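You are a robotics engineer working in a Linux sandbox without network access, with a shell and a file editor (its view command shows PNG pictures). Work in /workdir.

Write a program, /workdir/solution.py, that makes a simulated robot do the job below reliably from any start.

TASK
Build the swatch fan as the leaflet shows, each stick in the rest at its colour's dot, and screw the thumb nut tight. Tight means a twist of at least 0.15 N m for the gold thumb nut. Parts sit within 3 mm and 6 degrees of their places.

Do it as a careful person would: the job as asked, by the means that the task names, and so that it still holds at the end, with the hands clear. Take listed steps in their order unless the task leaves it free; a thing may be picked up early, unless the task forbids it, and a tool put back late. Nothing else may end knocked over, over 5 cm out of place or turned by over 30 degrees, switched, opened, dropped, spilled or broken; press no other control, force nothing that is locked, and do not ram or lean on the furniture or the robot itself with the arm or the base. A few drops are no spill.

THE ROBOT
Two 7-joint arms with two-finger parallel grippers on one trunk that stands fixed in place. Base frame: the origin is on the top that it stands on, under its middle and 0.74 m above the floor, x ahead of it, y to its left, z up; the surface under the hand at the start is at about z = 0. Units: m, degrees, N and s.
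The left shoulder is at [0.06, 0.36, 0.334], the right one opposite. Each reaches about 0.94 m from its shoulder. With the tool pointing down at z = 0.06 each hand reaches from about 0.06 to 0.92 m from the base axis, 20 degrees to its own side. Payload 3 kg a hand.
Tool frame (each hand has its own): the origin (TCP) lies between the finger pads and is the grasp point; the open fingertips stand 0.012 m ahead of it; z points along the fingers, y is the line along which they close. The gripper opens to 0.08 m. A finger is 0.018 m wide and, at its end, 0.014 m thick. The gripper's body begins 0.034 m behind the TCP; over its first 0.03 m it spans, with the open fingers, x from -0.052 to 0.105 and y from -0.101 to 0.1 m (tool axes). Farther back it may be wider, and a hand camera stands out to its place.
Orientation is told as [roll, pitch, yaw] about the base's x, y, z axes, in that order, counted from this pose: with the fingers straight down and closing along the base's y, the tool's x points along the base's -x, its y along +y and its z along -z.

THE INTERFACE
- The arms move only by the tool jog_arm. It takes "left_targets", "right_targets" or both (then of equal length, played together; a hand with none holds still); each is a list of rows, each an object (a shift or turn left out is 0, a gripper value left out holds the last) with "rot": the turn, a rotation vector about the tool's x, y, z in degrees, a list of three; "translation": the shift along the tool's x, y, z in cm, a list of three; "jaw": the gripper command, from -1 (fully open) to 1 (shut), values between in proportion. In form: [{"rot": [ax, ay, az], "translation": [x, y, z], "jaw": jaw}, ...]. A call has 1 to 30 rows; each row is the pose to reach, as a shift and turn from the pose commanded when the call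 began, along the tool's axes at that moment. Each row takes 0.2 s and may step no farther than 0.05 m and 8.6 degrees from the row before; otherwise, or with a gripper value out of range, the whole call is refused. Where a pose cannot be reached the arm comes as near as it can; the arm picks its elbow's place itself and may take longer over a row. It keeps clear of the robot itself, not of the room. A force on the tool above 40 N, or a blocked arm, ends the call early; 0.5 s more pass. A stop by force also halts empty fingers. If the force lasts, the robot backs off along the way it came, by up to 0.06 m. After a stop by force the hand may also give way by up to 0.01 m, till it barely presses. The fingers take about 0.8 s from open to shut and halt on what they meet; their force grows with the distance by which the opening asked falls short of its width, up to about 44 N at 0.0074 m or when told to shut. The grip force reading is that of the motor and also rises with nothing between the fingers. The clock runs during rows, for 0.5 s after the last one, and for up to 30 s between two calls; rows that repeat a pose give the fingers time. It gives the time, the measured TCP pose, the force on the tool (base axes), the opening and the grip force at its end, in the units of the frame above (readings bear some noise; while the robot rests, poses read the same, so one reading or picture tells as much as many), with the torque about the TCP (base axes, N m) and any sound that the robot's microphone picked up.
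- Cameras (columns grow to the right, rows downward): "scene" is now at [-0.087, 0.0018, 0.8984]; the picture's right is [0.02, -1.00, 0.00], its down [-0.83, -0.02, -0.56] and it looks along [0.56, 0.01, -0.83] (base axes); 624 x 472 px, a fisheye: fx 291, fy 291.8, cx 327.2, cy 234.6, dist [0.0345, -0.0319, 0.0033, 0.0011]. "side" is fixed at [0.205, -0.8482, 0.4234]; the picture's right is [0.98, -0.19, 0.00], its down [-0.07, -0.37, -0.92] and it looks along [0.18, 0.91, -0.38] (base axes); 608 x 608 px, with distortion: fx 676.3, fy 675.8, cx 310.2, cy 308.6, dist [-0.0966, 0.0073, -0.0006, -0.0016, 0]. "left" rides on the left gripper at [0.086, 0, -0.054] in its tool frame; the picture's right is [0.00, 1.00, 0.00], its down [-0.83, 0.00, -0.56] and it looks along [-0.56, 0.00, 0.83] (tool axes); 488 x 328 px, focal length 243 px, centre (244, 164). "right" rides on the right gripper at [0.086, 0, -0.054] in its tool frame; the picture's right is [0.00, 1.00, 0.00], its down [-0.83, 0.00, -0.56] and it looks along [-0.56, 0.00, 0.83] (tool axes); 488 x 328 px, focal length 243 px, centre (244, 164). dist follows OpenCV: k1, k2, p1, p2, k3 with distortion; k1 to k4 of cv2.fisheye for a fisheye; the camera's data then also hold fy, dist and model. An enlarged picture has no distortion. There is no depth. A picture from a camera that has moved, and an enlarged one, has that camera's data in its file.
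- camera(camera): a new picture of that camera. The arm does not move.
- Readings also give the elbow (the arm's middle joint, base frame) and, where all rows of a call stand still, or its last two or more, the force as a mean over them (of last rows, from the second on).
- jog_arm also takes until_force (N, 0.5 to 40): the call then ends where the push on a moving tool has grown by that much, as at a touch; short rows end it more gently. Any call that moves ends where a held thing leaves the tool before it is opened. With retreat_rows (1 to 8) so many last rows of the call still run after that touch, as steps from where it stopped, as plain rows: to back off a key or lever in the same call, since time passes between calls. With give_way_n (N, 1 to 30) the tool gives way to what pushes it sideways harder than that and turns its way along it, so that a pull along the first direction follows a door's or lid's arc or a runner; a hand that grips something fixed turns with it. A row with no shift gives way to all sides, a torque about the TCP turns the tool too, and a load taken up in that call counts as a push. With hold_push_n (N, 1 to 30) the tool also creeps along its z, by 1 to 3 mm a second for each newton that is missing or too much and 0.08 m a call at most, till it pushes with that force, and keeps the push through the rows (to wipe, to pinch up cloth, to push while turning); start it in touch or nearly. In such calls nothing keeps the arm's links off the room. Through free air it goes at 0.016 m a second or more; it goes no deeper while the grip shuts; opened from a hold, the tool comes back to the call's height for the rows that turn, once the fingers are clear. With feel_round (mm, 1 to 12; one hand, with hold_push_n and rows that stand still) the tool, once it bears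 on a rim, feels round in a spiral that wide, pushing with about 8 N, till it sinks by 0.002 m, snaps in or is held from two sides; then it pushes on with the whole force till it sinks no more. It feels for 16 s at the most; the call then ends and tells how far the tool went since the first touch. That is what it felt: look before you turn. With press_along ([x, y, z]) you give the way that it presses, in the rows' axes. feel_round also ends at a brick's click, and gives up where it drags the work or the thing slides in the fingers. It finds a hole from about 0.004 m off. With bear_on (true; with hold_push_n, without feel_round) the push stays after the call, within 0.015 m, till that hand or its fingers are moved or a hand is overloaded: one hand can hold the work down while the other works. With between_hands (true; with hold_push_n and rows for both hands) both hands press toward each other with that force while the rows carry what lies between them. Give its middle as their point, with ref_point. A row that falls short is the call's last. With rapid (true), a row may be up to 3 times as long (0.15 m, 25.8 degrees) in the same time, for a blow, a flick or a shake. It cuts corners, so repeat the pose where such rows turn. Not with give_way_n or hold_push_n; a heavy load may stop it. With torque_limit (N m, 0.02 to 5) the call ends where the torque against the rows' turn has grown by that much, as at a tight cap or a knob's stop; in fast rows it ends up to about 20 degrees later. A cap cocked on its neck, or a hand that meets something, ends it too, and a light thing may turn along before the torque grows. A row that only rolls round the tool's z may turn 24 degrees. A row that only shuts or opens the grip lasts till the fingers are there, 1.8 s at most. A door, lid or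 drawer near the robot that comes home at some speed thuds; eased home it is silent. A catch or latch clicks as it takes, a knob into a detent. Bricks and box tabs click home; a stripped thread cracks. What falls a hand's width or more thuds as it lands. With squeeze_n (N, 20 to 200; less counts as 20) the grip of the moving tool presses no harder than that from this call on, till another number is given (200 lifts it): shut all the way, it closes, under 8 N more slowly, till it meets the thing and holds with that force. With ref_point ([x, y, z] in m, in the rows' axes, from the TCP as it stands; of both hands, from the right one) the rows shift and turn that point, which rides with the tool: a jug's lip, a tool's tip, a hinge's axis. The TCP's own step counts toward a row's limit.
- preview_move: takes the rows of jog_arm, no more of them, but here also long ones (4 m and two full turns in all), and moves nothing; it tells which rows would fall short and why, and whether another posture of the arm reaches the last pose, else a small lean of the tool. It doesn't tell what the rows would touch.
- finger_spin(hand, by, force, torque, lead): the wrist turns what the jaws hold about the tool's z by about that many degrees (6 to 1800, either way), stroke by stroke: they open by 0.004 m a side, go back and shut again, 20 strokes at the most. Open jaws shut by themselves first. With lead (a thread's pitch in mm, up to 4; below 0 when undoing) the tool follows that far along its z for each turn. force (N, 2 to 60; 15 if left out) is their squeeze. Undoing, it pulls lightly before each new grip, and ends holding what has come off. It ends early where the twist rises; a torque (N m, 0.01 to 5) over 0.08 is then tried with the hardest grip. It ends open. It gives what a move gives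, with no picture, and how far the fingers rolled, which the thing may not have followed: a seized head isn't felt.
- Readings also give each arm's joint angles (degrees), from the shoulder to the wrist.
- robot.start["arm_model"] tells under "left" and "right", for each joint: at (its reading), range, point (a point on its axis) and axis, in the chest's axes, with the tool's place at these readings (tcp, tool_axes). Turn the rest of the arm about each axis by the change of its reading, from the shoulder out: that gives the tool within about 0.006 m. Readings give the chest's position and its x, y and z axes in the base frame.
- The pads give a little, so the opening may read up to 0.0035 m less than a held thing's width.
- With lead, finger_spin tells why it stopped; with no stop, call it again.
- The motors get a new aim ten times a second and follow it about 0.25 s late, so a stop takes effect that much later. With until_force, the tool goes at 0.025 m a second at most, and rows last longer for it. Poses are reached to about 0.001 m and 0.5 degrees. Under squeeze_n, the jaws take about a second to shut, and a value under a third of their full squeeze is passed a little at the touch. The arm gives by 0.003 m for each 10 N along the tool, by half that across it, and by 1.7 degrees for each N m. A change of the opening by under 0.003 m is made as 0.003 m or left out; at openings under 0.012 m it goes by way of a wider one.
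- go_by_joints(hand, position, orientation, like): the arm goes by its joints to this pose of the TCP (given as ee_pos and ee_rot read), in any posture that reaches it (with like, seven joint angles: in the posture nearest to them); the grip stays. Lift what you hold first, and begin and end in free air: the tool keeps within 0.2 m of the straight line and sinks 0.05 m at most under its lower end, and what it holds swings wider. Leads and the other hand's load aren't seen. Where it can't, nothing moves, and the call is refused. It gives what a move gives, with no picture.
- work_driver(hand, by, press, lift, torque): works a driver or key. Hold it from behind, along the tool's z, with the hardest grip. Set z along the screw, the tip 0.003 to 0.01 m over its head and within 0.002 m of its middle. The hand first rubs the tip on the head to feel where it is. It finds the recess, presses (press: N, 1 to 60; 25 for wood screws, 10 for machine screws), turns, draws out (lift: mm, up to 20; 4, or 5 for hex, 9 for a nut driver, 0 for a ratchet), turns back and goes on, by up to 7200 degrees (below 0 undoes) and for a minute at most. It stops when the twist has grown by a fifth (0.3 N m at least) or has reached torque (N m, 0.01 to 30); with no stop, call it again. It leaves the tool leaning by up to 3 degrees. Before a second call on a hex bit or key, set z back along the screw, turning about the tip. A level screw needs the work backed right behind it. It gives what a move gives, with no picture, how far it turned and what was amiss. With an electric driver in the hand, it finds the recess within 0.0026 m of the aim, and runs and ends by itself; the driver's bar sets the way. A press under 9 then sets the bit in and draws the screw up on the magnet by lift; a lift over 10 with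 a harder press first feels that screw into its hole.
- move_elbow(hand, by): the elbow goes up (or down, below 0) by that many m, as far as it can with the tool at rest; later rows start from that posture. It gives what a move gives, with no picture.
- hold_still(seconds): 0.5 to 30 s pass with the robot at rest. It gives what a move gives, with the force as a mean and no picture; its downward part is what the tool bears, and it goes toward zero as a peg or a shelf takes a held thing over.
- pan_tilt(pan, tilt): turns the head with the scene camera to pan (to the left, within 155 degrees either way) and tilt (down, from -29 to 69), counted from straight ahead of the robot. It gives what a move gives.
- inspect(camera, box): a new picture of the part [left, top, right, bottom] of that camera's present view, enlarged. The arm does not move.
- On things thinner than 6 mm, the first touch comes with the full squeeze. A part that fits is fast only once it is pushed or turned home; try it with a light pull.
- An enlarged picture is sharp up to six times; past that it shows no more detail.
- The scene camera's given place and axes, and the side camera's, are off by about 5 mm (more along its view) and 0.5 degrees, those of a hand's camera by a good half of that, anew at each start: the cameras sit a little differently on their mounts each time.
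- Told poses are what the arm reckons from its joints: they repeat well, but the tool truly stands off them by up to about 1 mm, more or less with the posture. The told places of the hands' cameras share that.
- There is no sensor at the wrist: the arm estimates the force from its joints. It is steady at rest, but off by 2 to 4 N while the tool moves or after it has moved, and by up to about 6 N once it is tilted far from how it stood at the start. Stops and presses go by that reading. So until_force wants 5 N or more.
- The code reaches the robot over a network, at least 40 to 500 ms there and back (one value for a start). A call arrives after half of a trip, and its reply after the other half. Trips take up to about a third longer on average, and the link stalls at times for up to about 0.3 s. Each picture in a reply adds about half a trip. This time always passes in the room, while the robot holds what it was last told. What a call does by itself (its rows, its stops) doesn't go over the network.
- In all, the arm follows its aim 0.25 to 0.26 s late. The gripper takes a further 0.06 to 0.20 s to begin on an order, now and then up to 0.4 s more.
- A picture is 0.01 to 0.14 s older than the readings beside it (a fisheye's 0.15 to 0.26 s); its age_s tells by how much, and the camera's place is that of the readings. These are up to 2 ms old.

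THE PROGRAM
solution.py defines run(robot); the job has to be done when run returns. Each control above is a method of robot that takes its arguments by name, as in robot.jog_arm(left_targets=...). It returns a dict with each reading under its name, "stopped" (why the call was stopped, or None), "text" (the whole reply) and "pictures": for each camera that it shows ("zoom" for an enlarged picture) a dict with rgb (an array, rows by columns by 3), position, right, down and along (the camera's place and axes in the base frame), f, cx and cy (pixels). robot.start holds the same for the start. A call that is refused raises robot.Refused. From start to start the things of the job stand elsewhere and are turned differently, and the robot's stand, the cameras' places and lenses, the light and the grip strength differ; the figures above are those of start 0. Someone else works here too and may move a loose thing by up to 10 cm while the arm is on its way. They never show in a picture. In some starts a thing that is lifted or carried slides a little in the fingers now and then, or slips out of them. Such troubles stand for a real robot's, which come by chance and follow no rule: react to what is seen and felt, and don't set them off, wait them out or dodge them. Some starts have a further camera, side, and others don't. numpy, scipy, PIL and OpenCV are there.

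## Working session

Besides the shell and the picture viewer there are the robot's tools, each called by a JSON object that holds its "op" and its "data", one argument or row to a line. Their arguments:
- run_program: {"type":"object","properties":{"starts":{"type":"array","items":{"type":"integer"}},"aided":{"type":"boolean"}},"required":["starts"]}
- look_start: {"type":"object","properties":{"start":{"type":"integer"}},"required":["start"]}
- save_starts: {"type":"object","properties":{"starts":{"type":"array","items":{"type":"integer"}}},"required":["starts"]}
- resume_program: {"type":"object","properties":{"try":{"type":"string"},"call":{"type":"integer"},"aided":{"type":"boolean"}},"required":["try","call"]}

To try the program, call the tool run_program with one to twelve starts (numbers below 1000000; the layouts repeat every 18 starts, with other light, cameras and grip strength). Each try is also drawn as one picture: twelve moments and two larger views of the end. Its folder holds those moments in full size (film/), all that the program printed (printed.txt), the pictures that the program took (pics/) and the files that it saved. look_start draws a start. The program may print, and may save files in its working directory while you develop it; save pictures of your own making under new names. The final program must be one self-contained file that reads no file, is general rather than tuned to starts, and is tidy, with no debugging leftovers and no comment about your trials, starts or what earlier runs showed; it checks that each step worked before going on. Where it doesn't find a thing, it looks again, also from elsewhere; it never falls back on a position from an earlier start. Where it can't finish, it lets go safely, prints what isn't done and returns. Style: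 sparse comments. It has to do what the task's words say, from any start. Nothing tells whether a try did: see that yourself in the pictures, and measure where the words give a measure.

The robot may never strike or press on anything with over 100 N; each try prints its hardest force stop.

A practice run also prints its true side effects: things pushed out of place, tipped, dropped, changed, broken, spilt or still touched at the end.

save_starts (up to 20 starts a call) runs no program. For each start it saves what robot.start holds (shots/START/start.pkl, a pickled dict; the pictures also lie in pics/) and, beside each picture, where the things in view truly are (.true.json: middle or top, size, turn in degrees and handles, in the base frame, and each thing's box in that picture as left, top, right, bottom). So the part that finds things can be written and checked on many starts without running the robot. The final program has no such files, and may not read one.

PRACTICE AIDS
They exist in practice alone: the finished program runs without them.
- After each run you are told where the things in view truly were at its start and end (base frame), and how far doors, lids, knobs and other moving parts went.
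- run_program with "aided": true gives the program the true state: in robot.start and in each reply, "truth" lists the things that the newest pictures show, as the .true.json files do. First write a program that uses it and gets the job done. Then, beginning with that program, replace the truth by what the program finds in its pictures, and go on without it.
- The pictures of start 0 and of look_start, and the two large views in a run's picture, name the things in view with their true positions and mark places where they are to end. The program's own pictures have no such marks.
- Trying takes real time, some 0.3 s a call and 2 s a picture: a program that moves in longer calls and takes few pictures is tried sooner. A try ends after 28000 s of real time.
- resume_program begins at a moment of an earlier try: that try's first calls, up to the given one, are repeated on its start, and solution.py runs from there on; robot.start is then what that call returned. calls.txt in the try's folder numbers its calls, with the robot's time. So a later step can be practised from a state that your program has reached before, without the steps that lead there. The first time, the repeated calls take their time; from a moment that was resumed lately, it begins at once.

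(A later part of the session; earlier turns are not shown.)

```bash
cd /workdir && cat p3_job.py | head -450
```

```text
# ---------------------------------------------------------------- the job

TABLE = (60, -600), (430, 600)
STICK_TOP, NUT_TOP, SLOT = 20.0, 22.0, 42.0
NUT_DOWN = COLLAR_TOP + 7 * THICK + NUT_HIGH
NUT_START = NUT_DOWN + 6
NUT_GAP = 34
OUTLOOK, NEAREST = 170.0, 335.0
OVERVIEWS = (0, 215, -20), (-70, 175, -25), (0, 175, -60), (70, 175, -25)
SPOTS = 20, 30, 40, 50, 60, 70, 78, 86, 112
LEANS, STEEP_LEANS = (0, 12, 22, 30), (40, 48, 55)
EASY = 8  # the most effort that is asked of an arm
SIDEWAYS = np.array([25, 10, 0, 155, 110, 85, -78])  # joint angles of a level hand that points at the other one
PITCH = 1.0
TIGHT = 0.18  # N m, the 0.15 asked for and a margin for the reading


def seek_sticks(view):
    return {**find_sticks(view, *TABLE, THICK), **find_sticks(view, *TABLE, STICK_TOP)}


def seek_nut(view):
    found = (find_nut(view, *TABLE, z) for z in (NUT_TOP, 45))
    return next((T for T in found if T is not None), None)


def stick_hold(lean, spot=70, depth=8):
    """The hand's pose relative to a stick's upper face, with the fingertips at a depth under it."""
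    return pose(spot, 0, FINGER * np.cos(np.radians(lean)) + 9 * np.sin(np.radians(lean)) - depth, 0, lean)


def nut_hold(lean=0):
    return stick_hold(lean, lean / 15, 11 - lean / 9)


def levelled(T):
    """The pose of a part's upper face, without its roll and any slight slope."""
    top = T @ face(T)
    x, y, z, yaw, pitch, _ = parts_of(top)
    return pose(x, y, z, yaw, pitch) if abs(pitch) > 4 else pose(x, y, carry(top, [60, 0, 0])[2], yaw)


def settled(view, stick, points):
    """A stick's pose with the height and slope that it gets from what lies under it, if the picture agrees."""
    top = stick @ face(stick)
    x, y, _, yaw, pitch, _ = parts_of(top)
    along, across, height = carry(inv(pose(x, y, 0, yaw) @ pose(60)), points).T
    under = (np.abs(along) < 66) & (np.abs(across) < 4) & (carry(inv(top), points)[:, 2] < 6)
    level, slope = min((np.max(height[under] + along[under] * np.tan(np.radians(slope)), initial=0) + THICK, slope)
                       for slope in np.arange(-25, 25, 0.25))
    if not -9 < carry(top, [60, 0, 0])[2] - level < 4 or abs(slope - pitch) > (2.5 if slope else 5):
        return stick
    guess = pose(x, y, level + 60 * np.tan(np.radians(slope)), yaw, slope) @ face(stick)
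    T = track_stick(view, guess, (4, 3, 0, 2, 0, 2), (4, 2, 1))
    return stick if T is None else T


def stick_width(spot):
    return WIDTH if spot < 96 else NAIL


def free_depth(stick, lean, spot, points):
    """How far the fingertips can go under a stick's upper face, and what that leaves beyond the least that holds."""
    depth = min(headroom(levelled(stick) @ stick_hold(lean, spot, 0), stick_width(spot) + 5, points), 7)
    return depth, depth - 2 - abs(lean) / 10 - (3 if spot > 96 and face(stick) is OVER else 0)


def in_seat(stand, stick, index):
    marks = np.array([[0, 0, 0], [88, 0, 0]])
    return (np.abs(carry(inv(stand @ seat(index)) @ stick, marks) - marks) < [[2, 2, 10], [2, 4, 3.5]]).all()


def camera_correction(views, stands, covered):
    """How a hand's camera truly sits, from views of the stand at different turns of the hand."""
    model = stand_edges(covered)
    traces = [Trace(view, model, T, 1.5) for view, T in zip(views, stands)]
    weight = np.where(model[:, 5] == CHROMA, 1.0, 0.3)
    doubt = np.array([5, 5, 5, 0.35, 0.35, 0.35])

    def unpack(values):
        return pose(*values[:6] * doubt), pose(values[6], values[7], 0, values[8])

    def misses(values):
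        correction, stand = unpack(values)
        return np.concatenate([t.residuals(stand, t.view.told @ correction) * weight[t.used] for t in traces])

    values = np.r_[np.zeros(6), parts_of(stands[-1])[[0, 1, 3]]]
    values = least_squares(lambda v: np.r_[misses(v), v[:6]], values).x
    values = least_squares(lambda v: np.r_[soften(misses(v), 0.5), v[:6]], values).x
    return *unpack(values), np.percentile(np.abs(misses(values)), 80)


class Job:
    def __init__(self, robot):
        self.robot = robot
        self.arms = [Arm(robot, 'left'), Arm(robot, 'right')]
        self.places, self.homes = {}, {}
        self.seated, self.tight = 0, False
        self.holder = self.load = self.held = self.hold = None
        self.tried, self.handled, self.strayed = Counter(), set(), set()

    # ------------------------------------------------------------ looking

    def notice(self, view):
        """Notes the rough places of the things in a view that aren't known yet."""
        found = dict(seek_sticks(view), nut=seek_nut(view), stand=find_stand(view, self.seated, *TABLE))
        for name, T in found.items():
            if T is not None:
                x, y, _, yaw = parts_of(T)[:4]
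                z = {'stand': 0, 'nut': NUT_TOP}.get(name, STICK_TOP)
                self.places.setdefault(name, pose(x, y, z, yaw) @ face(T))
                if name != 'stand':
                    self.homes.setdefault(name, levelled(self.places[name]))

    def locate(self, name):
        """The place of a thing. If unknown, it is sought with the head's camera and then with the hands'."""
        if name not in self.places:
            for arm in self.arms:
                arm.park()
            self.robot.pan_tilt(pan=0, tilt=66)
            for box in ([257, 180, 397, 320], [150, 180, 290, 320], [364, 180, 504, 320], [150, 130, 504, 340]):
                self.notice(View(self.robot.inspect(camera='scene', box=box)['pictures']['zoom']))
        for yaw, y in product((0, 180), (0, 250, -250)):
            if name in self.places:
                break
            outlook = pose(300, y, 200, yaw)
            arm = min(self.arms, key=lambda arm: arm.effort(outlook))
            self.bring(arm, outlook)
            self.notice(arm.look())
        if name not in self.places:
            raise Trouble(f'the {name} was not found')
        return self.places[name]

    def note(self, name, T):
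        if T is None:
            self.places.pop(name, None)
            self.strayed |= self.handled & {name}
            raise Trouble(f'the {name} is not where it was')
        self.places[name] = T
        return T

    def see_stand(self, view):
        T = track_stand(view, self.places['stand'], self.seated, (8, 8, 5, 3, 0, 0))
        T = self.note('stand', find_stand(view, self.seated, *TABLE) if T is None else T)
        self.places['stand'] = pose(*parts_of(T)[:2], 0, parts_of(T)[3])
        return T

    def see_post(self, arm):
        guess = carry(self.places['stand'], [0, 0, POST_TOP])
        tip, clarity = find_post_tip(arm.look(guess), guess)
        if clarity < 0.3:
            raise Trouble('the post is not where it was')
        self.places['stand'][:2, 3] = tip[:2]

    def see_stick(self, view, colour):
        T = track_stick(view, self.places[colour], (5, 4, 3, 3, 3, 3), (8, 4, 2, 1))
        if T is None or stick_colour(view, T) != colour:
            T = seek_sticks(view).get(colour)
        return self.note(colour, T)

    def see_held_stick(self, view):
        """Measures how the stick lies in the fingers."""
        T = track_stick(view, view.hand @ self.held, (3, 1, 2, 2, 4, 0), (4, 2, 1), (56, 79))
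        if T is None:
            T = track_stick(view, view.hand @ self.held, (8, 1, 10, 3, 10, 0), (12, 8, 4, 2, 1), (56, 79))
        if T is None:
            raise Trouble('the stick is not seen in the fingers')
        self.held = inv(view.hand) @ T
        x, _, z, yaw, lean, _ = parts_of(inv(self.held))
        if not (66 < x < 74.5 and z < 14 and abs(yaw) < 5 and -5 < lean < 33):
            raise Trouble('the stick has slid in the fingers')
        return T

    def see_nut(self, *views):
        """Notes the nut's place. Tells whether it lies upside down, as it may once it has been touched."""
        touched = 'nut' in self.handled | self.strayed
        for tilt, end in product((0, 15), (NUT_FOOT, NUT_FACE)) if touched else [(0, NUT_FACE)]:
            T = track_nut(views, self.places['nut'], (6, 6, 9, 0, tilt, tilt), (6, 4, 2), end)
            if T is not None:
                break
        self.note('nut', None if T is None else pose(*T[:3, 3]))
        return end is NUT_FOOT

    def overview(self, arm, yaw, height, ahead):
        middle = carry(self.locate('stand'), [50, 0, 0])
        outlook = pose(*middle[:2], height, yaw - 20 * arm.side) @ pose(ahead)
        reach = outlook[:2, 3] - arm.chain.points[0, :2]
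        self.bring(arm, pose(*reach * max(NEAREST / np.linalg.norm(reach) - 1, 0)) @ outlook)
        return arm.look()

    def calibrate(self, arm):
        if arm.calibrated:
            return
        views, stands = [], []
        for outlook in OVERVIEWS:
            views.append(self.overview(arm, *outlook))
            stands.append(self.see_stand(views[-1]))
        correction, stand, miss = camera_correction(views, stands, self.seated)
        if miss > 0.8:
            raise Trouble(f'the views of the {arm.name} camera disagree')
        arm.learn_offset(views)
        arm.correction, arm.calibrated, self.places['stand'] = correction, True, stand

    # ------------------------------------------------------------ handling

    def bring(self, arm, goal, posture=None):
        """Takes a hand to a pose over the table, with the other hand out of the way."""
        if arm.chain.easiest(goal)[1][3] > arm.chain.high[3] - 0.5:
            raise Trouble(f'the goal is too near the {arm.name} shoulder')
        for other in self.arms:
            if other is not arm:
                other.park()
        if arm.parked:
            arm.travel(arm.gate)
        arm.rise(HOVER)
        try:
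            arm.travel(goal, posture)
        except Trouble:
            if not arm.stopped:
                arm.unreached.append(goal)
                arm.travel(arm.gate)
            raise

    def approach(self, arm, goal, look, height=HOVER):
        """Hovers over goal() and looks, till the goal stays where it is."""
        for _ in range(4):
            planned = goal()
            self.bring(arm, at_height(planned, height), arm.chain.easiest(planned)[1])
            look()
            if max(apart(at_height(planned, 0), at_height(goal(), 0))) < 15:
                return
        raise Trouble('the goal did not stay in place')

    def centre(self, goal, see):
        """Comes down on goal() till the held part is over the post, aiming off by what it missed before."""
        arm = self.holder
        for _ in range(5):
            arm.go(pose(z=8) @ goal(), 4)
            arm.go(goal(), 1.5, 2)
            miss = (see() - self.places['stand'])[:2, 3]
            if np.linalg.norm(miss) < 0.45:
                break
            arm.aim = pose(*0.7 * miss) @ arm.aim
        return np.linalg.norm(miss) < 0.9

    def slot(self, name):
        """A part's slot on its board, in line with a stick there, at best one that was seen from close by."""
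        home = self.homes[name]
        near = min((other for other in ORDER if other in self.homes),
                   key=lambda other: (apart(self.homes[other], home)[0] > 4 * SLOT, other not in self.handled))
        return self.homes[near] @ pose(y=SLOT * round((inv(self.homes[near]) @ home)[1, 3] / SLOT))

    def clutter(self, name):
        """Points on the tops of all that is known to lie around a part."""
        stand, place = self.locate('stand'), self.locate(name)
        plate = slab(np.eye(4), -BACK, RIM, RIM, PLATE_TOP)
        tops = [slab(pose(*place[:2, 3]), -240, 240, 240), slab(stand, -9, 9, 9, COLLAR_TOP),
                slab(stand, -3, 3, 3, POST_TOP), carry(stand, plate[np.hypot(plate[:, 0].clip(0), plate[:, 1]) < RIM])]
        tops += [slab(stand @ seat(index) @ pose(y=y), 84, 92, 1.5, 3) for index in range(7) for y in (-8.5, 8.5)]
        for other in self.homes:
            tops.append(slab(self.slot(other), -25, 145, 27, -12))
            tops += [slab(self.slot(other), x - 3, x + 3, 20, -THICK) for x in (22, 88) if other != 'nut']
        tops += [slab(stand @ seat(index), -8, 128, 7) for index in range(self.seated)]
        for other in self.places.keys() - {name, 'stand', *ORDER[:self.seated]}:
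            T = levelled(self.places[other]) if other in self.handled | {'nut'} else self.slot(other)
            tops.append(slab(T, -12, 12, 12) if other == 'nut' else slab(T, -8, 128, 7))
        return np.vstack(tops)

    def choose(self, name, options):
        """The option of least effort; those that were tried on this part count as harder."""
        if not options:
            raise Trouble(f'no way was found for the {name}')
        choice = min(options, key=lambda option: (options[option] + 2) * (1 + self.tried[name, option] / 2))
        self.tried[name, choice] += 1
        return choice

    def pinch(self, arm, name, hold, width):
        """Shuts the fingers on a part and lifts it."""
        opening = arm.opening
        held = inv(arm.pose) @ levelled(self.places[name]) @ face(self.places[name])
        arm.grip(0)
        if abs(arm.opening - width) > 2.5:
            arm.grip(opening)
            raise Trouble(f'the fingers did not close on the {name}')
        held[1, 3] = 0
        self.holder, self.load, self.held, self.hold = arm, name, held, hold
        if name not in self.handled | self.strayed:
            self.homes[name] = levelled(self.places[name])
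        self.handled.add(name)
        arm.go(at_height(arm.aim, arm.aim[2, 3] + 40), 6)

    def release(self, opening):
        arm, self.holder = self.holder, None
        self.places[self.load] = arm.pose @ self.held
        arm.grip(opening)

    def free_slots(self, name):
        """The places for a part in the slots that have become free. The nut's lie between the rails."""
        slots = [self.homes[colour] for colour in ORDER[::-1] if colour in self.handled | {name}]
        if name == 'nut':
            slots = [T @ pose(55, 0, NUT_TOP - STICK_TOP, turn) for T in slots for turn in (0, 180)]
        return [T for T in slots if all(apart(T, self.places[other])[0] > 15 for other in self.places.keys() - {name})]

    def lay_down(self, goal):
        arm = self.holder
        arm.move(goal, 2, until_force=6)
        self.release(arm.opening + 8)
        arm.rise(HOVER, 8)

    def put_back(self):
        """Lays the held part in a free slot or, where its hand reaches none, on the stand for the other hand."""
        arm, name = self.holder, self.load
        slots = [T for T in self.free_slots(name) if arm.effort(T @ self.hold) < EASY]
        places = slots or [self.locate('stand') @ pose(-21, 132 * side, PLATE_TOP + THICK, -90 * side)
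                           for side in (1, -1)]
        efforts = {index: sum(each.effort(T @ self.hold) for each in ([arm] if slots else self.arms)) + index / 4
                   for index, T in enumerate(places)}
        place = places[self.choose(name + ' place', efforts)]
        goal = place @ self.hold
        self.bring(arm, at_height(goal, HOVER), arm.chain.easiest(goal)[1])
        arm.go(at_height(goal, goal[2, 3] + 30), 10, until_force=7)
        self.lay_down(goal)
        self.places[name] = place @ face(self.held)
        self.strayed = self.strayed - {name} if slots else self.strayed | {name}

    def recover(self):
        """Gets both hands empty and clear of the table."""
        if self.holder:
            self.holder.grip(0)
            if self.holder.opening < 2:
                self.release(20)
                self.strayed.add(self.load)
                del self.places[self.load]
        for arm in self.arms:
            if arm.shut and arm is not self.holder:
                arm.grip(arm.opening + 10)
            arm.rise(HOVER, 5)
        if self.holder:
            self.put_back()

    # ------------------------------------------------------------ sticks

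    def take_stick(self, index):
        colour = ORDER[index]
        ends = levelled(self.locate(colour)), self.locate('stand') @ seat(index)
        arm, lean = self.choose(colour, {(arm, lean): sum(arm.effort(T @ stick_hold(lean)) for T in ends) + lean / 40
                                         for arm in self.arms for lean in LEANS})
        self.calibrate(arm)

        def grasp():
            return levelled(self.places[colour]) @ stick_hold(lean)

        arm.grip(20)
        self.approach(arm, grasp, lambda: self.see_stick(arm.look(), colour))
        planned = grasp()
        if face(self.places[colour]) is OVER or abs(self.places[colour][2, 3] - STICK_TOP) > 8:
            self.strayed.add(colour)
            raise Trouble(f'the {colour} stick does not lie face up on the rails')
        arm.go(at_height(planned, planned[2, 3] + 30))
        self.see_stick(arm.look(), colour)
        if max(apart(planned, grasp())) > 10:
            raise Trouble(f'the {colour} stick has moved')
        arm.move(grasp(), 3, until_force=7)
        self.see_stick(arm.look(), colour)
        if (np.abs(parts_of(inv(grasp()) @ arm.pose)[:4]) > [4, 3.5, 6.5, 5]).any():
            self.strayed.add(colour)
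            raise Trouble(f'the fingers did not get round the {colour} stick')
        self.pinch(arm, colour, stick_hold(lean), WIDTH - 1)

    def seat_stick(self, index):
        arm, low = self.holder, seat(index)[2, 3]

        def over(z):
            return self.places['stand'] @ at_height(seat(index), z) @ inv(self.held)

        def look():
            view = arm.look()
            self.see_held_stick(view)
            self.see_stand(view)

        def stick():
            return self.see_held_stick(arm.look())

        stick()
        self.approach(arm, lambda: over(low), look)
        above = POST_TOP + THICK + 4
        for _ in range(4):
            planned = over(above)
            arm.go(at_height(planned, planned[2, 3] + 6) @ pose(0, 16), 10, 2)
            look()
            if max(apart(planned, over(above))) > 10:
                raise Trouble('the stand has moved')
            self.see_post(arm)
            if not self.centre(lambda: over(above), stick):
                continue
            arm.move(over(POST_TOP - 2), 1, until_force=6)
            eye = (stick() - self.places['stand'])[:3, 3]
            if np.hypot(*eye[:2]) < 1.8 and eye[2] < POST_TOP + 1:
                break
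            arm.rise(over(above)[2, 3] + 3, 2)
        else:
            raise Trouble('the eye did not go over the post')
        if not arm.move(over(low), 1.5, until_force=6):
            arm.move(over(low), 1, until_force=6)
        if not in_seat(self.places['stand'], stick(), index):
            raise Trouble('the stick did not go down into its rest')
        self.release(15)

    def check_stick(self, arm, index):
        goal = self.places['stand'] @ seat(index) @ self.hold
        arm.rise(goal[2, 3] + 45, 5)
        for height, yaw in ((45, 0), (80, 0), (70, 20), (70, -20)):
            arm.move(at_height(goal, goal[2, 3] + height) @ pose(yaw=yaw))
            view = arm.look()
            stand = track_stand(view, self.places['stand'], index + 1, (4, 4, 3, 2, 0, 0))
            stand = self.places['stand'] if stand is None else stand
            T = track_stick(view, stand @ seat(index), (2, 2, 2, 2, 2, 0), (3, 2, 1))
            if T is not None and stick_colour(view, T) == ORDER[index] and in_seat(stand, T, index):
                return
        raise Trouble('the stick is not in its rest')

    def add_stick(self):
        index = self.seated
        if ORDER[index] in self.strayed:
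            self.fetch(ORDER[index])
            self.check_fan()
            return
        self.take_stick(index)
        arm = self.holder
        self.seat_stick(index)
        self.check_stick(arm, index)
        self.seated += 1

    # ------------------------------------------------------------ strayed sticks

    def study(self, colour):
        """Looks at a stick from above. Tells whether it shows a face."""
        for arm in self.arms:
            self.calibrate(arm)
        for _ in range(3):
            rough = levelled(self.locate(colour))
            outlooks = {(arm, turn): at_height(rough @ pose(60, 0, 0, turn), HOVER + 20)
                        for arm in self.arms for turn in (0, 180)}
            arm, turn = self.choose(colour + ' view', {
                (arm, turn): arm.effort(T) + turn / 90 for (arm, turn), T in outlooks.items()})
            self.bring(arm, outlooks[arm, turn])
            with suppress(Trouble):
                view = arm.look()
```

```bash
cd /workdir && sed -n 451,831p p3_job.py
```

```text
                self.places[colour] = settled(view, self.see_stick(view, colour), self.clutter(colour))
                return abs(self.places[colour][2, 2]) > 0.7
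            if apart(self.locate(colour), rough)[0] < 15:
                return False
        raise Trouble(f'the {colour} stick is not seen from close by')

    def plan_pinch(self, colour, points):
        """The efforts of those holds on a stick that leave the fingers room."""
        stick, options = self.places[colour], {}
        layers = self.arms[::-1] if face(stick) is OVER else self.arms
        detour = {arm: all(layer.effort(T @ stick_hold(0, 60)) > EASY - 2 for T in self.free_slots(colour))
                  for arm, layer in zip(self.arms, layers)}
        for lean, spot in product((0, 12, -12), SPOTS):
            depth, spare = free_depth(stick, lean, spot, points)
            for arm in self.arms if spare > 0 else ():
                effort = arm.effort(levelled(stick) @ stick_hold(lean, spot, depth))
                if effort < EASY:
                    options[arm, lean, spot] = (effort + abs(lean) / 8 + abs(spot - 60) / 30 + 2 / (spare + 0.5)
                                                + 5 * detour[arm] + 10 * self.tried[colour, spot])
        return options

    def plan_drag(self, colour, points, on_edge):
        """A hand, where it touches a stick, and the shift that takes the stick to where the fingers have room."""
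        stick = levelled(self.places[colour])
        yaw, ends = parts_of(stick)[3], carry(stick, [[-8, 0, 0], [128, 0, 0]])
        points = points[(points[:, 2] > 0) & (np.linalg.norm(points - ends.mean(0), axis=1) < 240)]
        touches = {(spot, aside, turn): pose(*carry(stick, [spot, aside, 0]), yaw + turn) @ pose(z=FINGER)
                   for spot, aside, turn in product((0, 30, 60, 90, 112), (0, 8, -8), range(0, 360, 90))}
        touches = {key: T for key, T in touches.items() if headroom(T, 0, points) >= 0}
        options, shifts = {}, {}
        for way in ((20, 90), (20, -90)) if on_edge else product((30, 60, 90, 120), range(0, 360, 45)):
            length, heading = way
            shift = shifts[way] = length * pose(yaw=yaw + heading)[:3, 0]
            along = [points - part * shift for part in np.linspace(0, 1, length // 10 + 1)]
            x, y, z = carry(inv(stick), np.vstack(along)).T
            snags = np.sum((x > -8) & (x < 128) & (np.abs(y) < 6) & (z > -2) & (z < 12))
            cramped = not on_edge and max(free_depth(stick, 0, spot, along[-1])[1] for spot in SPOTS[:-1]) < 0.5
            if (ends + shift)[:, 0].max() > max(TABLE[1][0] - 30, ends[:, 0].max()):
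                continue
            for touch, T in touches.items():
                if all(headroom(T, 0, near) >= 0 for near in along):
                    pull = (touch[0] - 60) / 60 * np.cos(np.radians(heading))
                    options[touch, way] = (crowding(T) + crowding(pose(*shift) @ T) + 20 * cramped + min(snags / 10, 15)
                                           + length / 60 + abs(touch[1]) / 8 - pull + 3 * self.tried[colour, way[1:]])
        efforts = {(arm, touch, way): max(arm.effort(touches[touch]), arm.effort(pose(*shifts[way]) @ touches[touch]))
                   for arm in self.arms for touch, way in sorted(options, key=options.get)[:16]}
        arm, touch, way = self.choose(colour + ' drag', {key: options[key[1:]] + effort
                                                         for key, effort in efforts.items() if effort < EASY})
        self.tried[colour, way[1:]] += 1
        return arm, touches[touch], shifts[way]

    def drag(self, colour, points, on_edge):
        """Draws a stick aside with a fingertip. One that stands on edge falls over."""
        arm, touch, shift = self.plan_drag(colour, points, on_edge)
        arm.grip(0)
        self.bring(arm, at_height(touch, HOVER), arm.chain.easiest(touch)[1])
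        arm.move(pose(z=25) @ touch, 5, until_force=7)
        arm.move(pose(z=-25) @ touch, 2, until_force=6)
        gap = headroom(arm.pose, 0, points[points[:, 2] < arm.pose[2, 3]])
        if gap < 1.5 or arm.pose[2, 3] > touch[2, 3] + (WIDTH if on_edge else 4):
            raise Trouble(f'the fingertip did not land on the {colour} stick')
        arm.move(pose(*shift) @ arm.aim, 4, hold_push_n=5)
        arm.aim = arm.pose
        arm.rise(HOVER, 8)
        self.places[colour] = pose(*shift) @ self.places[colour]

    def fetch(self, colour):
        """Brings a strayed stick back to a slot on a board, face up."""
        for _ in range(3):
            flat = self.study(colour)
            points = self.clutter(colour)
            options = self.plan_pinch(colour, points) if flat else {}
            if min(options.values(), default=99) < 15:
                break
            self.drag(colour, points, not flat)
        else:
            raise Trouble(f'the fingers have no room round the {colour} stick')
        arm, lean, spot = self.choose(colour, options)
        self.tried[colour, spot] += 1

        def hold():
            return stick_hold(lean, spot, max(free_depth(self.places[colour], lean, spot, points)[0], 2.5))

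        def grasp():
            return levelled(self.places[colour]) @ hold()

        def look():
            view = arm.look()
            T = track_stick(view, self.places[colour], (3, 3, 3, 2, 3, 3), (5, 3, 2, 1))
            if T is not None:
                self.places[colour] = settled(view, T, points)

        arm.grip(stick_width(spot) + 5)
        self.approach(arm, grasp, look)
        arm.go(grasp() @ pose(z=35), 5, until_force=7)
        look()
        arm.move(grasp(), 1.5, until_force=6)
        if parts_of(inv(levelled(self.places[colour]) @ stick_hold(lean, spot, 0)) @ arm.pose)[2] > -1:
            raise Trouble(f'the fingers did not get round the {colour} stick')
        self.pinch(arm, colour, hold(), stick_width(spot) - 1)
        if face(self.held) is OVER:
            self.turn_over()
        self.put_back()

    def turn_over(self):
        """Passes a part that is held upside down to the other hand, which meets it from the other side."""
        giver, taker = sorted(self.arms, key=lambda arm: arm is not self.holder)
        if self.load == 'nut':
            held, hold = pose(*self.held[:3, 3], -88 * giver.side) @ pose(z=-NUT_HIGH, roll=180), nut_hold()
        else:
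            held, hold = self.held, stick_hold(0, self.hold[0, 3] + (-33 if self.hold[0, 3] > 57 else 33), 7)
        width = (NUT_WIDE if self.load == 'nut' else WIDTH) - 1
        part = pose(340 - self.hold[0, 3] / 2 - hold[0, 3] / 2, 0, 220, roll=-90 * taker.side)
        meeting = {giver: part @ inv(held), taker: part @ hold}
        back = {arm: pose(y=60 * arm.side) @ goal for arm, goal in meeting.items()}
        taker.grip(width + 16)
        giver.rise(HOVER)
        try:
            for arm in meeting:
                arm.travel(pose(y=150 * arm.side) @ arm.gate)
                arm.travel(back[arm], SIDEWAYS)
            giver.go(meeting[giver], 10)
            taker.go(giver.pose @ held @ hold, 5, until_force=7)
            taker.grip(0)
            if abs(taker.opening - width) > 2.5:
                taker.grip(width + 16)
                raise Trouble('the other hand did not get hold of it')
            self.holder, self.hold, self.held = taker, hold, inv(hold)
            giver.grip(width + 16)
        finally:
            for arm in meeting:
                arm.move(pose(y=50 * arm.side) @ arm.aim, 8)
            for arm in meeting:
                arm.travel(pose(y=150 * arm.side) @ arm.gate)
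                if arm is not self.holder:
                    arm.travel(arm.rest)

    # ------------------------------------------------------------ nut

    def nut_grasp(self, yaw, lean=0):
        return pose(*self.places['nut'][:3, 3], yaw) @ nut_hold(lean)

    def plan_nut(self, points):
        """The efforts of the holds on the nut. Close to a shoulder, only a steeply leaning hand gets at it."""
        def squeeze(*way):
            return max(-headroom(self.nut_grasp(*way), NUT_GAP + 2, points), 0)

        roomiest = sorted(range(0, 360, 10), key=lambda yaw: (squeeze(yaw), yaw % 30))[:12]
        options = {}
        for arm in self.arms:
            x, y = self.places['nut'][:2, 3] - arm.chain.points[0, :2]
            outward = round(np.degrees(np.arctan2(y, x)), -1) + np.array([-20, 0, 20])
            setting = min(self.plan_setting(arm)[0], EASY)
            for way in [*product(roomiest, [0]), *product(outward, STEEP_LEANS)]:
                T = self.nut_grasp(*way)
                way_in = crowding(pose(y=60 * arm.side) @ T)
                options[(arm, *way)] = arm.effort(T) + way_in + 3 * squeeze(*way) + (way[1] / 8 or setting)
        return options

    def take_nut(self):
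        """Picks up the nut. Tells whether it is held so that it can go straight on the post."""
        points = self.clutter('nut')
        arm, yaw, lean = self.choose('nut', self.plan_nut(points))
        room = min(headroom(self.nut_grasp(yaw, lean), NUT_GAP + 2, points), 0)
        self.calibrate(arm)

        def grasp():
            return self.nut_grasp(yaw, lean)

        def close_up():
            return arm.look(self.places['nut'][:3, 3], 4)

        arm.grip(NUT_GAP)
        self.approach(arm, grasp, lambda: self.note('nut', seek_nut(arm.look())))
        high = close_up()
        self.see_nut(high)
        arm.go(grasp() @ pose(z=25), 8, until_force=8)
        upside_down = self.see_nut(high, close_up())
        if headroom(grasp(), NUT_GAP - 2, points) < room - 3:
            raise Trouble('the nut lies too near another thing for this hold')
        arm.move(grasp(), 2, until_force=7)
        upside_down |= self.see_nut(close_up())
        if (np.abs(parts_of(inv(grasp()) @ arm.pose)[:3]) > [2.5, 4, 8 if 'nut' in self.strayed else 5]).any():
            self.strayed.add('nut')
            raise Trouble('the fingers did not get round the nut')
        self.pinch(arm, 'nut', nut_hold(lean), NUT_WIDE - 1)
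        if upside_down and not lean:
            self.turn_over()
        return not (lean or upside_down or 'nut' in self.strayed or self.plan_setting(arm)[0] > EASY)

    def see_held_nut(self):
        arm = self.holder
        guess = pose(*(arm.pose @ self.held)[:3, 3], parts_of(arm.pose)[3])
        view = arm.look(guess[:3, 3], 4)
        T = track_nut([view], guess, (3, 0.5, 1, 0, 0, 0), (4, 2))
        if T is None:
            T = track_nut([view], guess @ pose(z=-4), (3, 0.5, 3, 0, 0, 0), (6, 4, 2))
        if T is None:
            raise Trouble('the nut is not seen in the fingers')
        self.held = inv(view.hand) @ T
        return T

    def plan_setting(self, arm):
        """The effort and the yaw of the easiest hand pose over the post."""
        post = self.locate('stand')[:2, 3]
        return min((round(arm.effort(pose(*post, NUT_DOWN, yaw) @ pose(7)), 1), abs(yaw), yaw)
                   for yaw in range(-180, 180, 30))[::2]

    def set_nut(self):
        """Sets the held nut on the post, down to where the thread begins."""
        arm = self.holder
        self.see_held_nut()
        yaw = self.plan_setting(arm)[1]

        def over(z):
            return pose(*self.places['stand'][:2, 3], z, yaw) @ pose(*-self.held[:3, 3])

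        self.approach(arm, lambda: over(NUT_DOWN), lambda: self.see_stand(arm.look()), OUTLOOK)
        for _ in range(3):
            arm.go(over(83) @ pose(14), 8, 2, squeeze_n=25)
            self.see_held_nut()
            self.see_post(arm)
            if not self.centre(lambda: over(POST_TOP + NUT_HIGH + 4), self.see_held_nut):
                continue
            arm.move(over(NUT_START - 1), 0.7, until_force=6)
            if arm.pose[2, 3] > over(NUT_START + 2)[2, 3]:
                arm.roll(-30, 2, 3)
                arm.move(over(NUT_START - 1), 1.5, until_force=6)
            nut = self.see_held_nut()[:3, 3] - self.places['stand'][:3, 3]
            if np.hypot(*nut[:2]) < 2.5 and nut[2] < NUT_START + 2:
                self.release(NUT_GAP)
                arm.rise(HOVER, 8)
                return
            arm.rise(over(83)[2, 3], 3)
        raise Trouble('the nut did not go over the post')

    def plan_strokes(self, arm):
        """The effort, first yaw and sweep of the longest free clockwise stroke over the post."""
        T = pose(*self.locate('stand')[:2, 3], NUT_DOWN, -100 * arm.side)
        strain, joints = arm.chain.easiest(T)
        yaws = arm.side * (np.arange(arm.chain.low[6] + 25, arm.chain.high[6] - 25, 10) - joints[6])
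        free = [yaw for yaw in yaws if crowding(T @ pose(yaw=yaw)) < 1]
        strokes = [(first, sweep) for first in free for sweep in range(60, 201, 10)
                   if sum(first - sweep - 1 < yaw <= first for yaw in free) > sweep / 10]
        if not strokes:
            return np.inf, 0, 0
        first, sweep = min(strokes, key=lambda s: abs(s[0] - s[1] / 2 - yaws.mean()) / 20 - s[1])
        return strain + 400 / sweep, first - 100 * arm.side, sweep

    def see_nut_on_post(self, *views):
        """The pose of the nut on the post, or None."""
        for z in (NUT_DOWN + 3, NUT_START, NUT_DOWN, POST_TOP + NUT_HIGH):
            T = track_nut(views, at_height(self.places['stand'], z), (0.6, 0.6, 2, 0, 0, 0), (3, 2))
            if T is not None:
                return T
        return None

    def drive_nut(self):
        """Runs the nut down in long strokes and tightens it in short ones. Tells whether it was on the post."""
        plans = {arm: self.plan_strokes(arm) for arm in self.arms}
        arm = self.choose('strokes', {arm: plans[arm][0] + 0.5 * arm.parked for arm in self.arms})
        _, yaw, sweep = plans[arm]
        if not sweep:
            raise Trouble('there is no room to turn the nut')
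        self.calibrate(arm)

        def over(z):
            return pose(*self.places['stand'][:2, 3], z, yaw)

        def close_up():
            return arm.look(over(NUT_DOWN + 3)[:3, 3], 4)

        arm.grip(NUT_GAP)
        self.approach(arm, lambda: over(NUT_DOWN), lambda: self.see_stand(arm.look()), OUTLOOK)
        arm.go(over(88), 8)
        first = close_up()
        arm.roll(-sweep)
        nut = self.see_nut_on_post(first, close_up())
        if nut is None:
            return False
        self.places['stand'][:2, 3] = nut[:2, 3]
        arm.roll(sweep, step=20)
        snug, twists = False, []
        for stroke in range(70):
            arm.go(over(max(nut[2, 3], NUT_DOWN) + 1.5), 3)
            arm.grip(0, squeeze_n=35)
            if abs(arm.opening - NUT_WIDE + 1) > 2.5:
                raise Trouble('the fingers did not close on the nut')
            # The knurl grips best at one angle in every 30 degrees, so short strokes differ in length.
            turn = 30 + 13 * stroke % 30 if snug else sweep
            free = arm.roll(-turn, turn / 360 * PITCH, settle=0, **({} if snug else {'torque_limit': 0.3}))
            loaded = arm.twist
            arm.grip(NUT_GAP)
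            twists.append(loaded - arm.twist)
            arm.roll((yaw - parts_of(arm.aim)[3] + 20) % 360 - 20, step=20)
            if not snug or twists[-1] >= TIGHT:
                nut = self.see_nut_on_post(close_up())
            if nut is None:
                raise Trouble('the nut is not seen on the post')
            down = nut[2, 3] < NUT_DOWN + 1
            snug = down and (snug or not free or twists[-1] > 0.07)
            if sum(twist >= TIGHT for twist in twists) >= 2:
                if not down:
                    raise Trouble('the nut is tight before it is down')
                arm.rise(HOVER, 8)
                return True
        raise Trouble('the nut did not get tight')

    def add_nut(self):
        """A nut that has been picked up before is first looked for on the post."""
        self.tight = 'nut' in self.handled and self.drive_nut()
        if self.tight:
            return
        if not self.take_nut():
            self.put_back()
            self.check_fan()
            return
        self.set_nut()
        self.tight = self.drive_nut()
        if not self.tight:
            raise Trouble('the nut is not seen on the post')

    # ------------------------------------------------------------ all of it

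    def missing(self):
        """The colours of those seated sticks whose labels are not seen in their places."""
        arm = min(self.arms, key=lambda arm: (arm.parked, not arm.calibrated))
        unseen = ORDER[:self.seated]
        for outlook in OVERVIEWS:
            if unseen:
                view = self.overview(arm, *outlook)
                stand = self.see_stand(view)
                unseen = [name for name in unseen if stick_colour(view, stand @ seat(ORDER.index(name))) != name]
        return unseen

    def check_fan(self):
        """Takes the work back over any sticks that have been knocked off the top of the fan."""
        for colour in self.missing()[::-1]:
            if colour == ORDER[self.seated - 1]:
                self.seated -= 1
                self.strayed.add(colour)
                self.places.pop(colour, None)

    def build(self):
        failures = Counter()
        for _ in range(100):
            part, step = (f'{ORDER[self.seated]} stick', self.add_stick) if self.seated < 7 else ('nut', self.add_nut)
            try:
                self.recover()
                step()
            except (Trouble, self.robot.Refused) as trouble:
                print(f'{part}: {trouble}')
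                failures[part] += 1
            if self.tight or failures[part] == 14:
                break
        if not self.tight:
            raise Trouble(f'the {part} is not in place, nor what comes after it')
        unseen = self.missing()
        if unseen:
            raise Trouble('these sticks are not seen in their rests: ' + ', '.join(unseen))

    def work(self):
        try:
            for arm in self.arms:
                arm.rise(HIGH)
                arm.move(arm.rest, 35)
            self.build()
            print('The fan is built and the nut is tight.')
        except (Trouble, self.robot.Refused) as trouble:
            print(f'Not done: {trouble}.')
        with suppress(Trouble, self.robot.Refused):
            self.recover()
        if self.holder:
            self.lay_down(at_height(self.holder.aim, 0))
        for arm in self.arms:
            with suppress(Trouble, self.robot.Refused):
                arm.park()


def run(robot):
    Job(robot).work()
```

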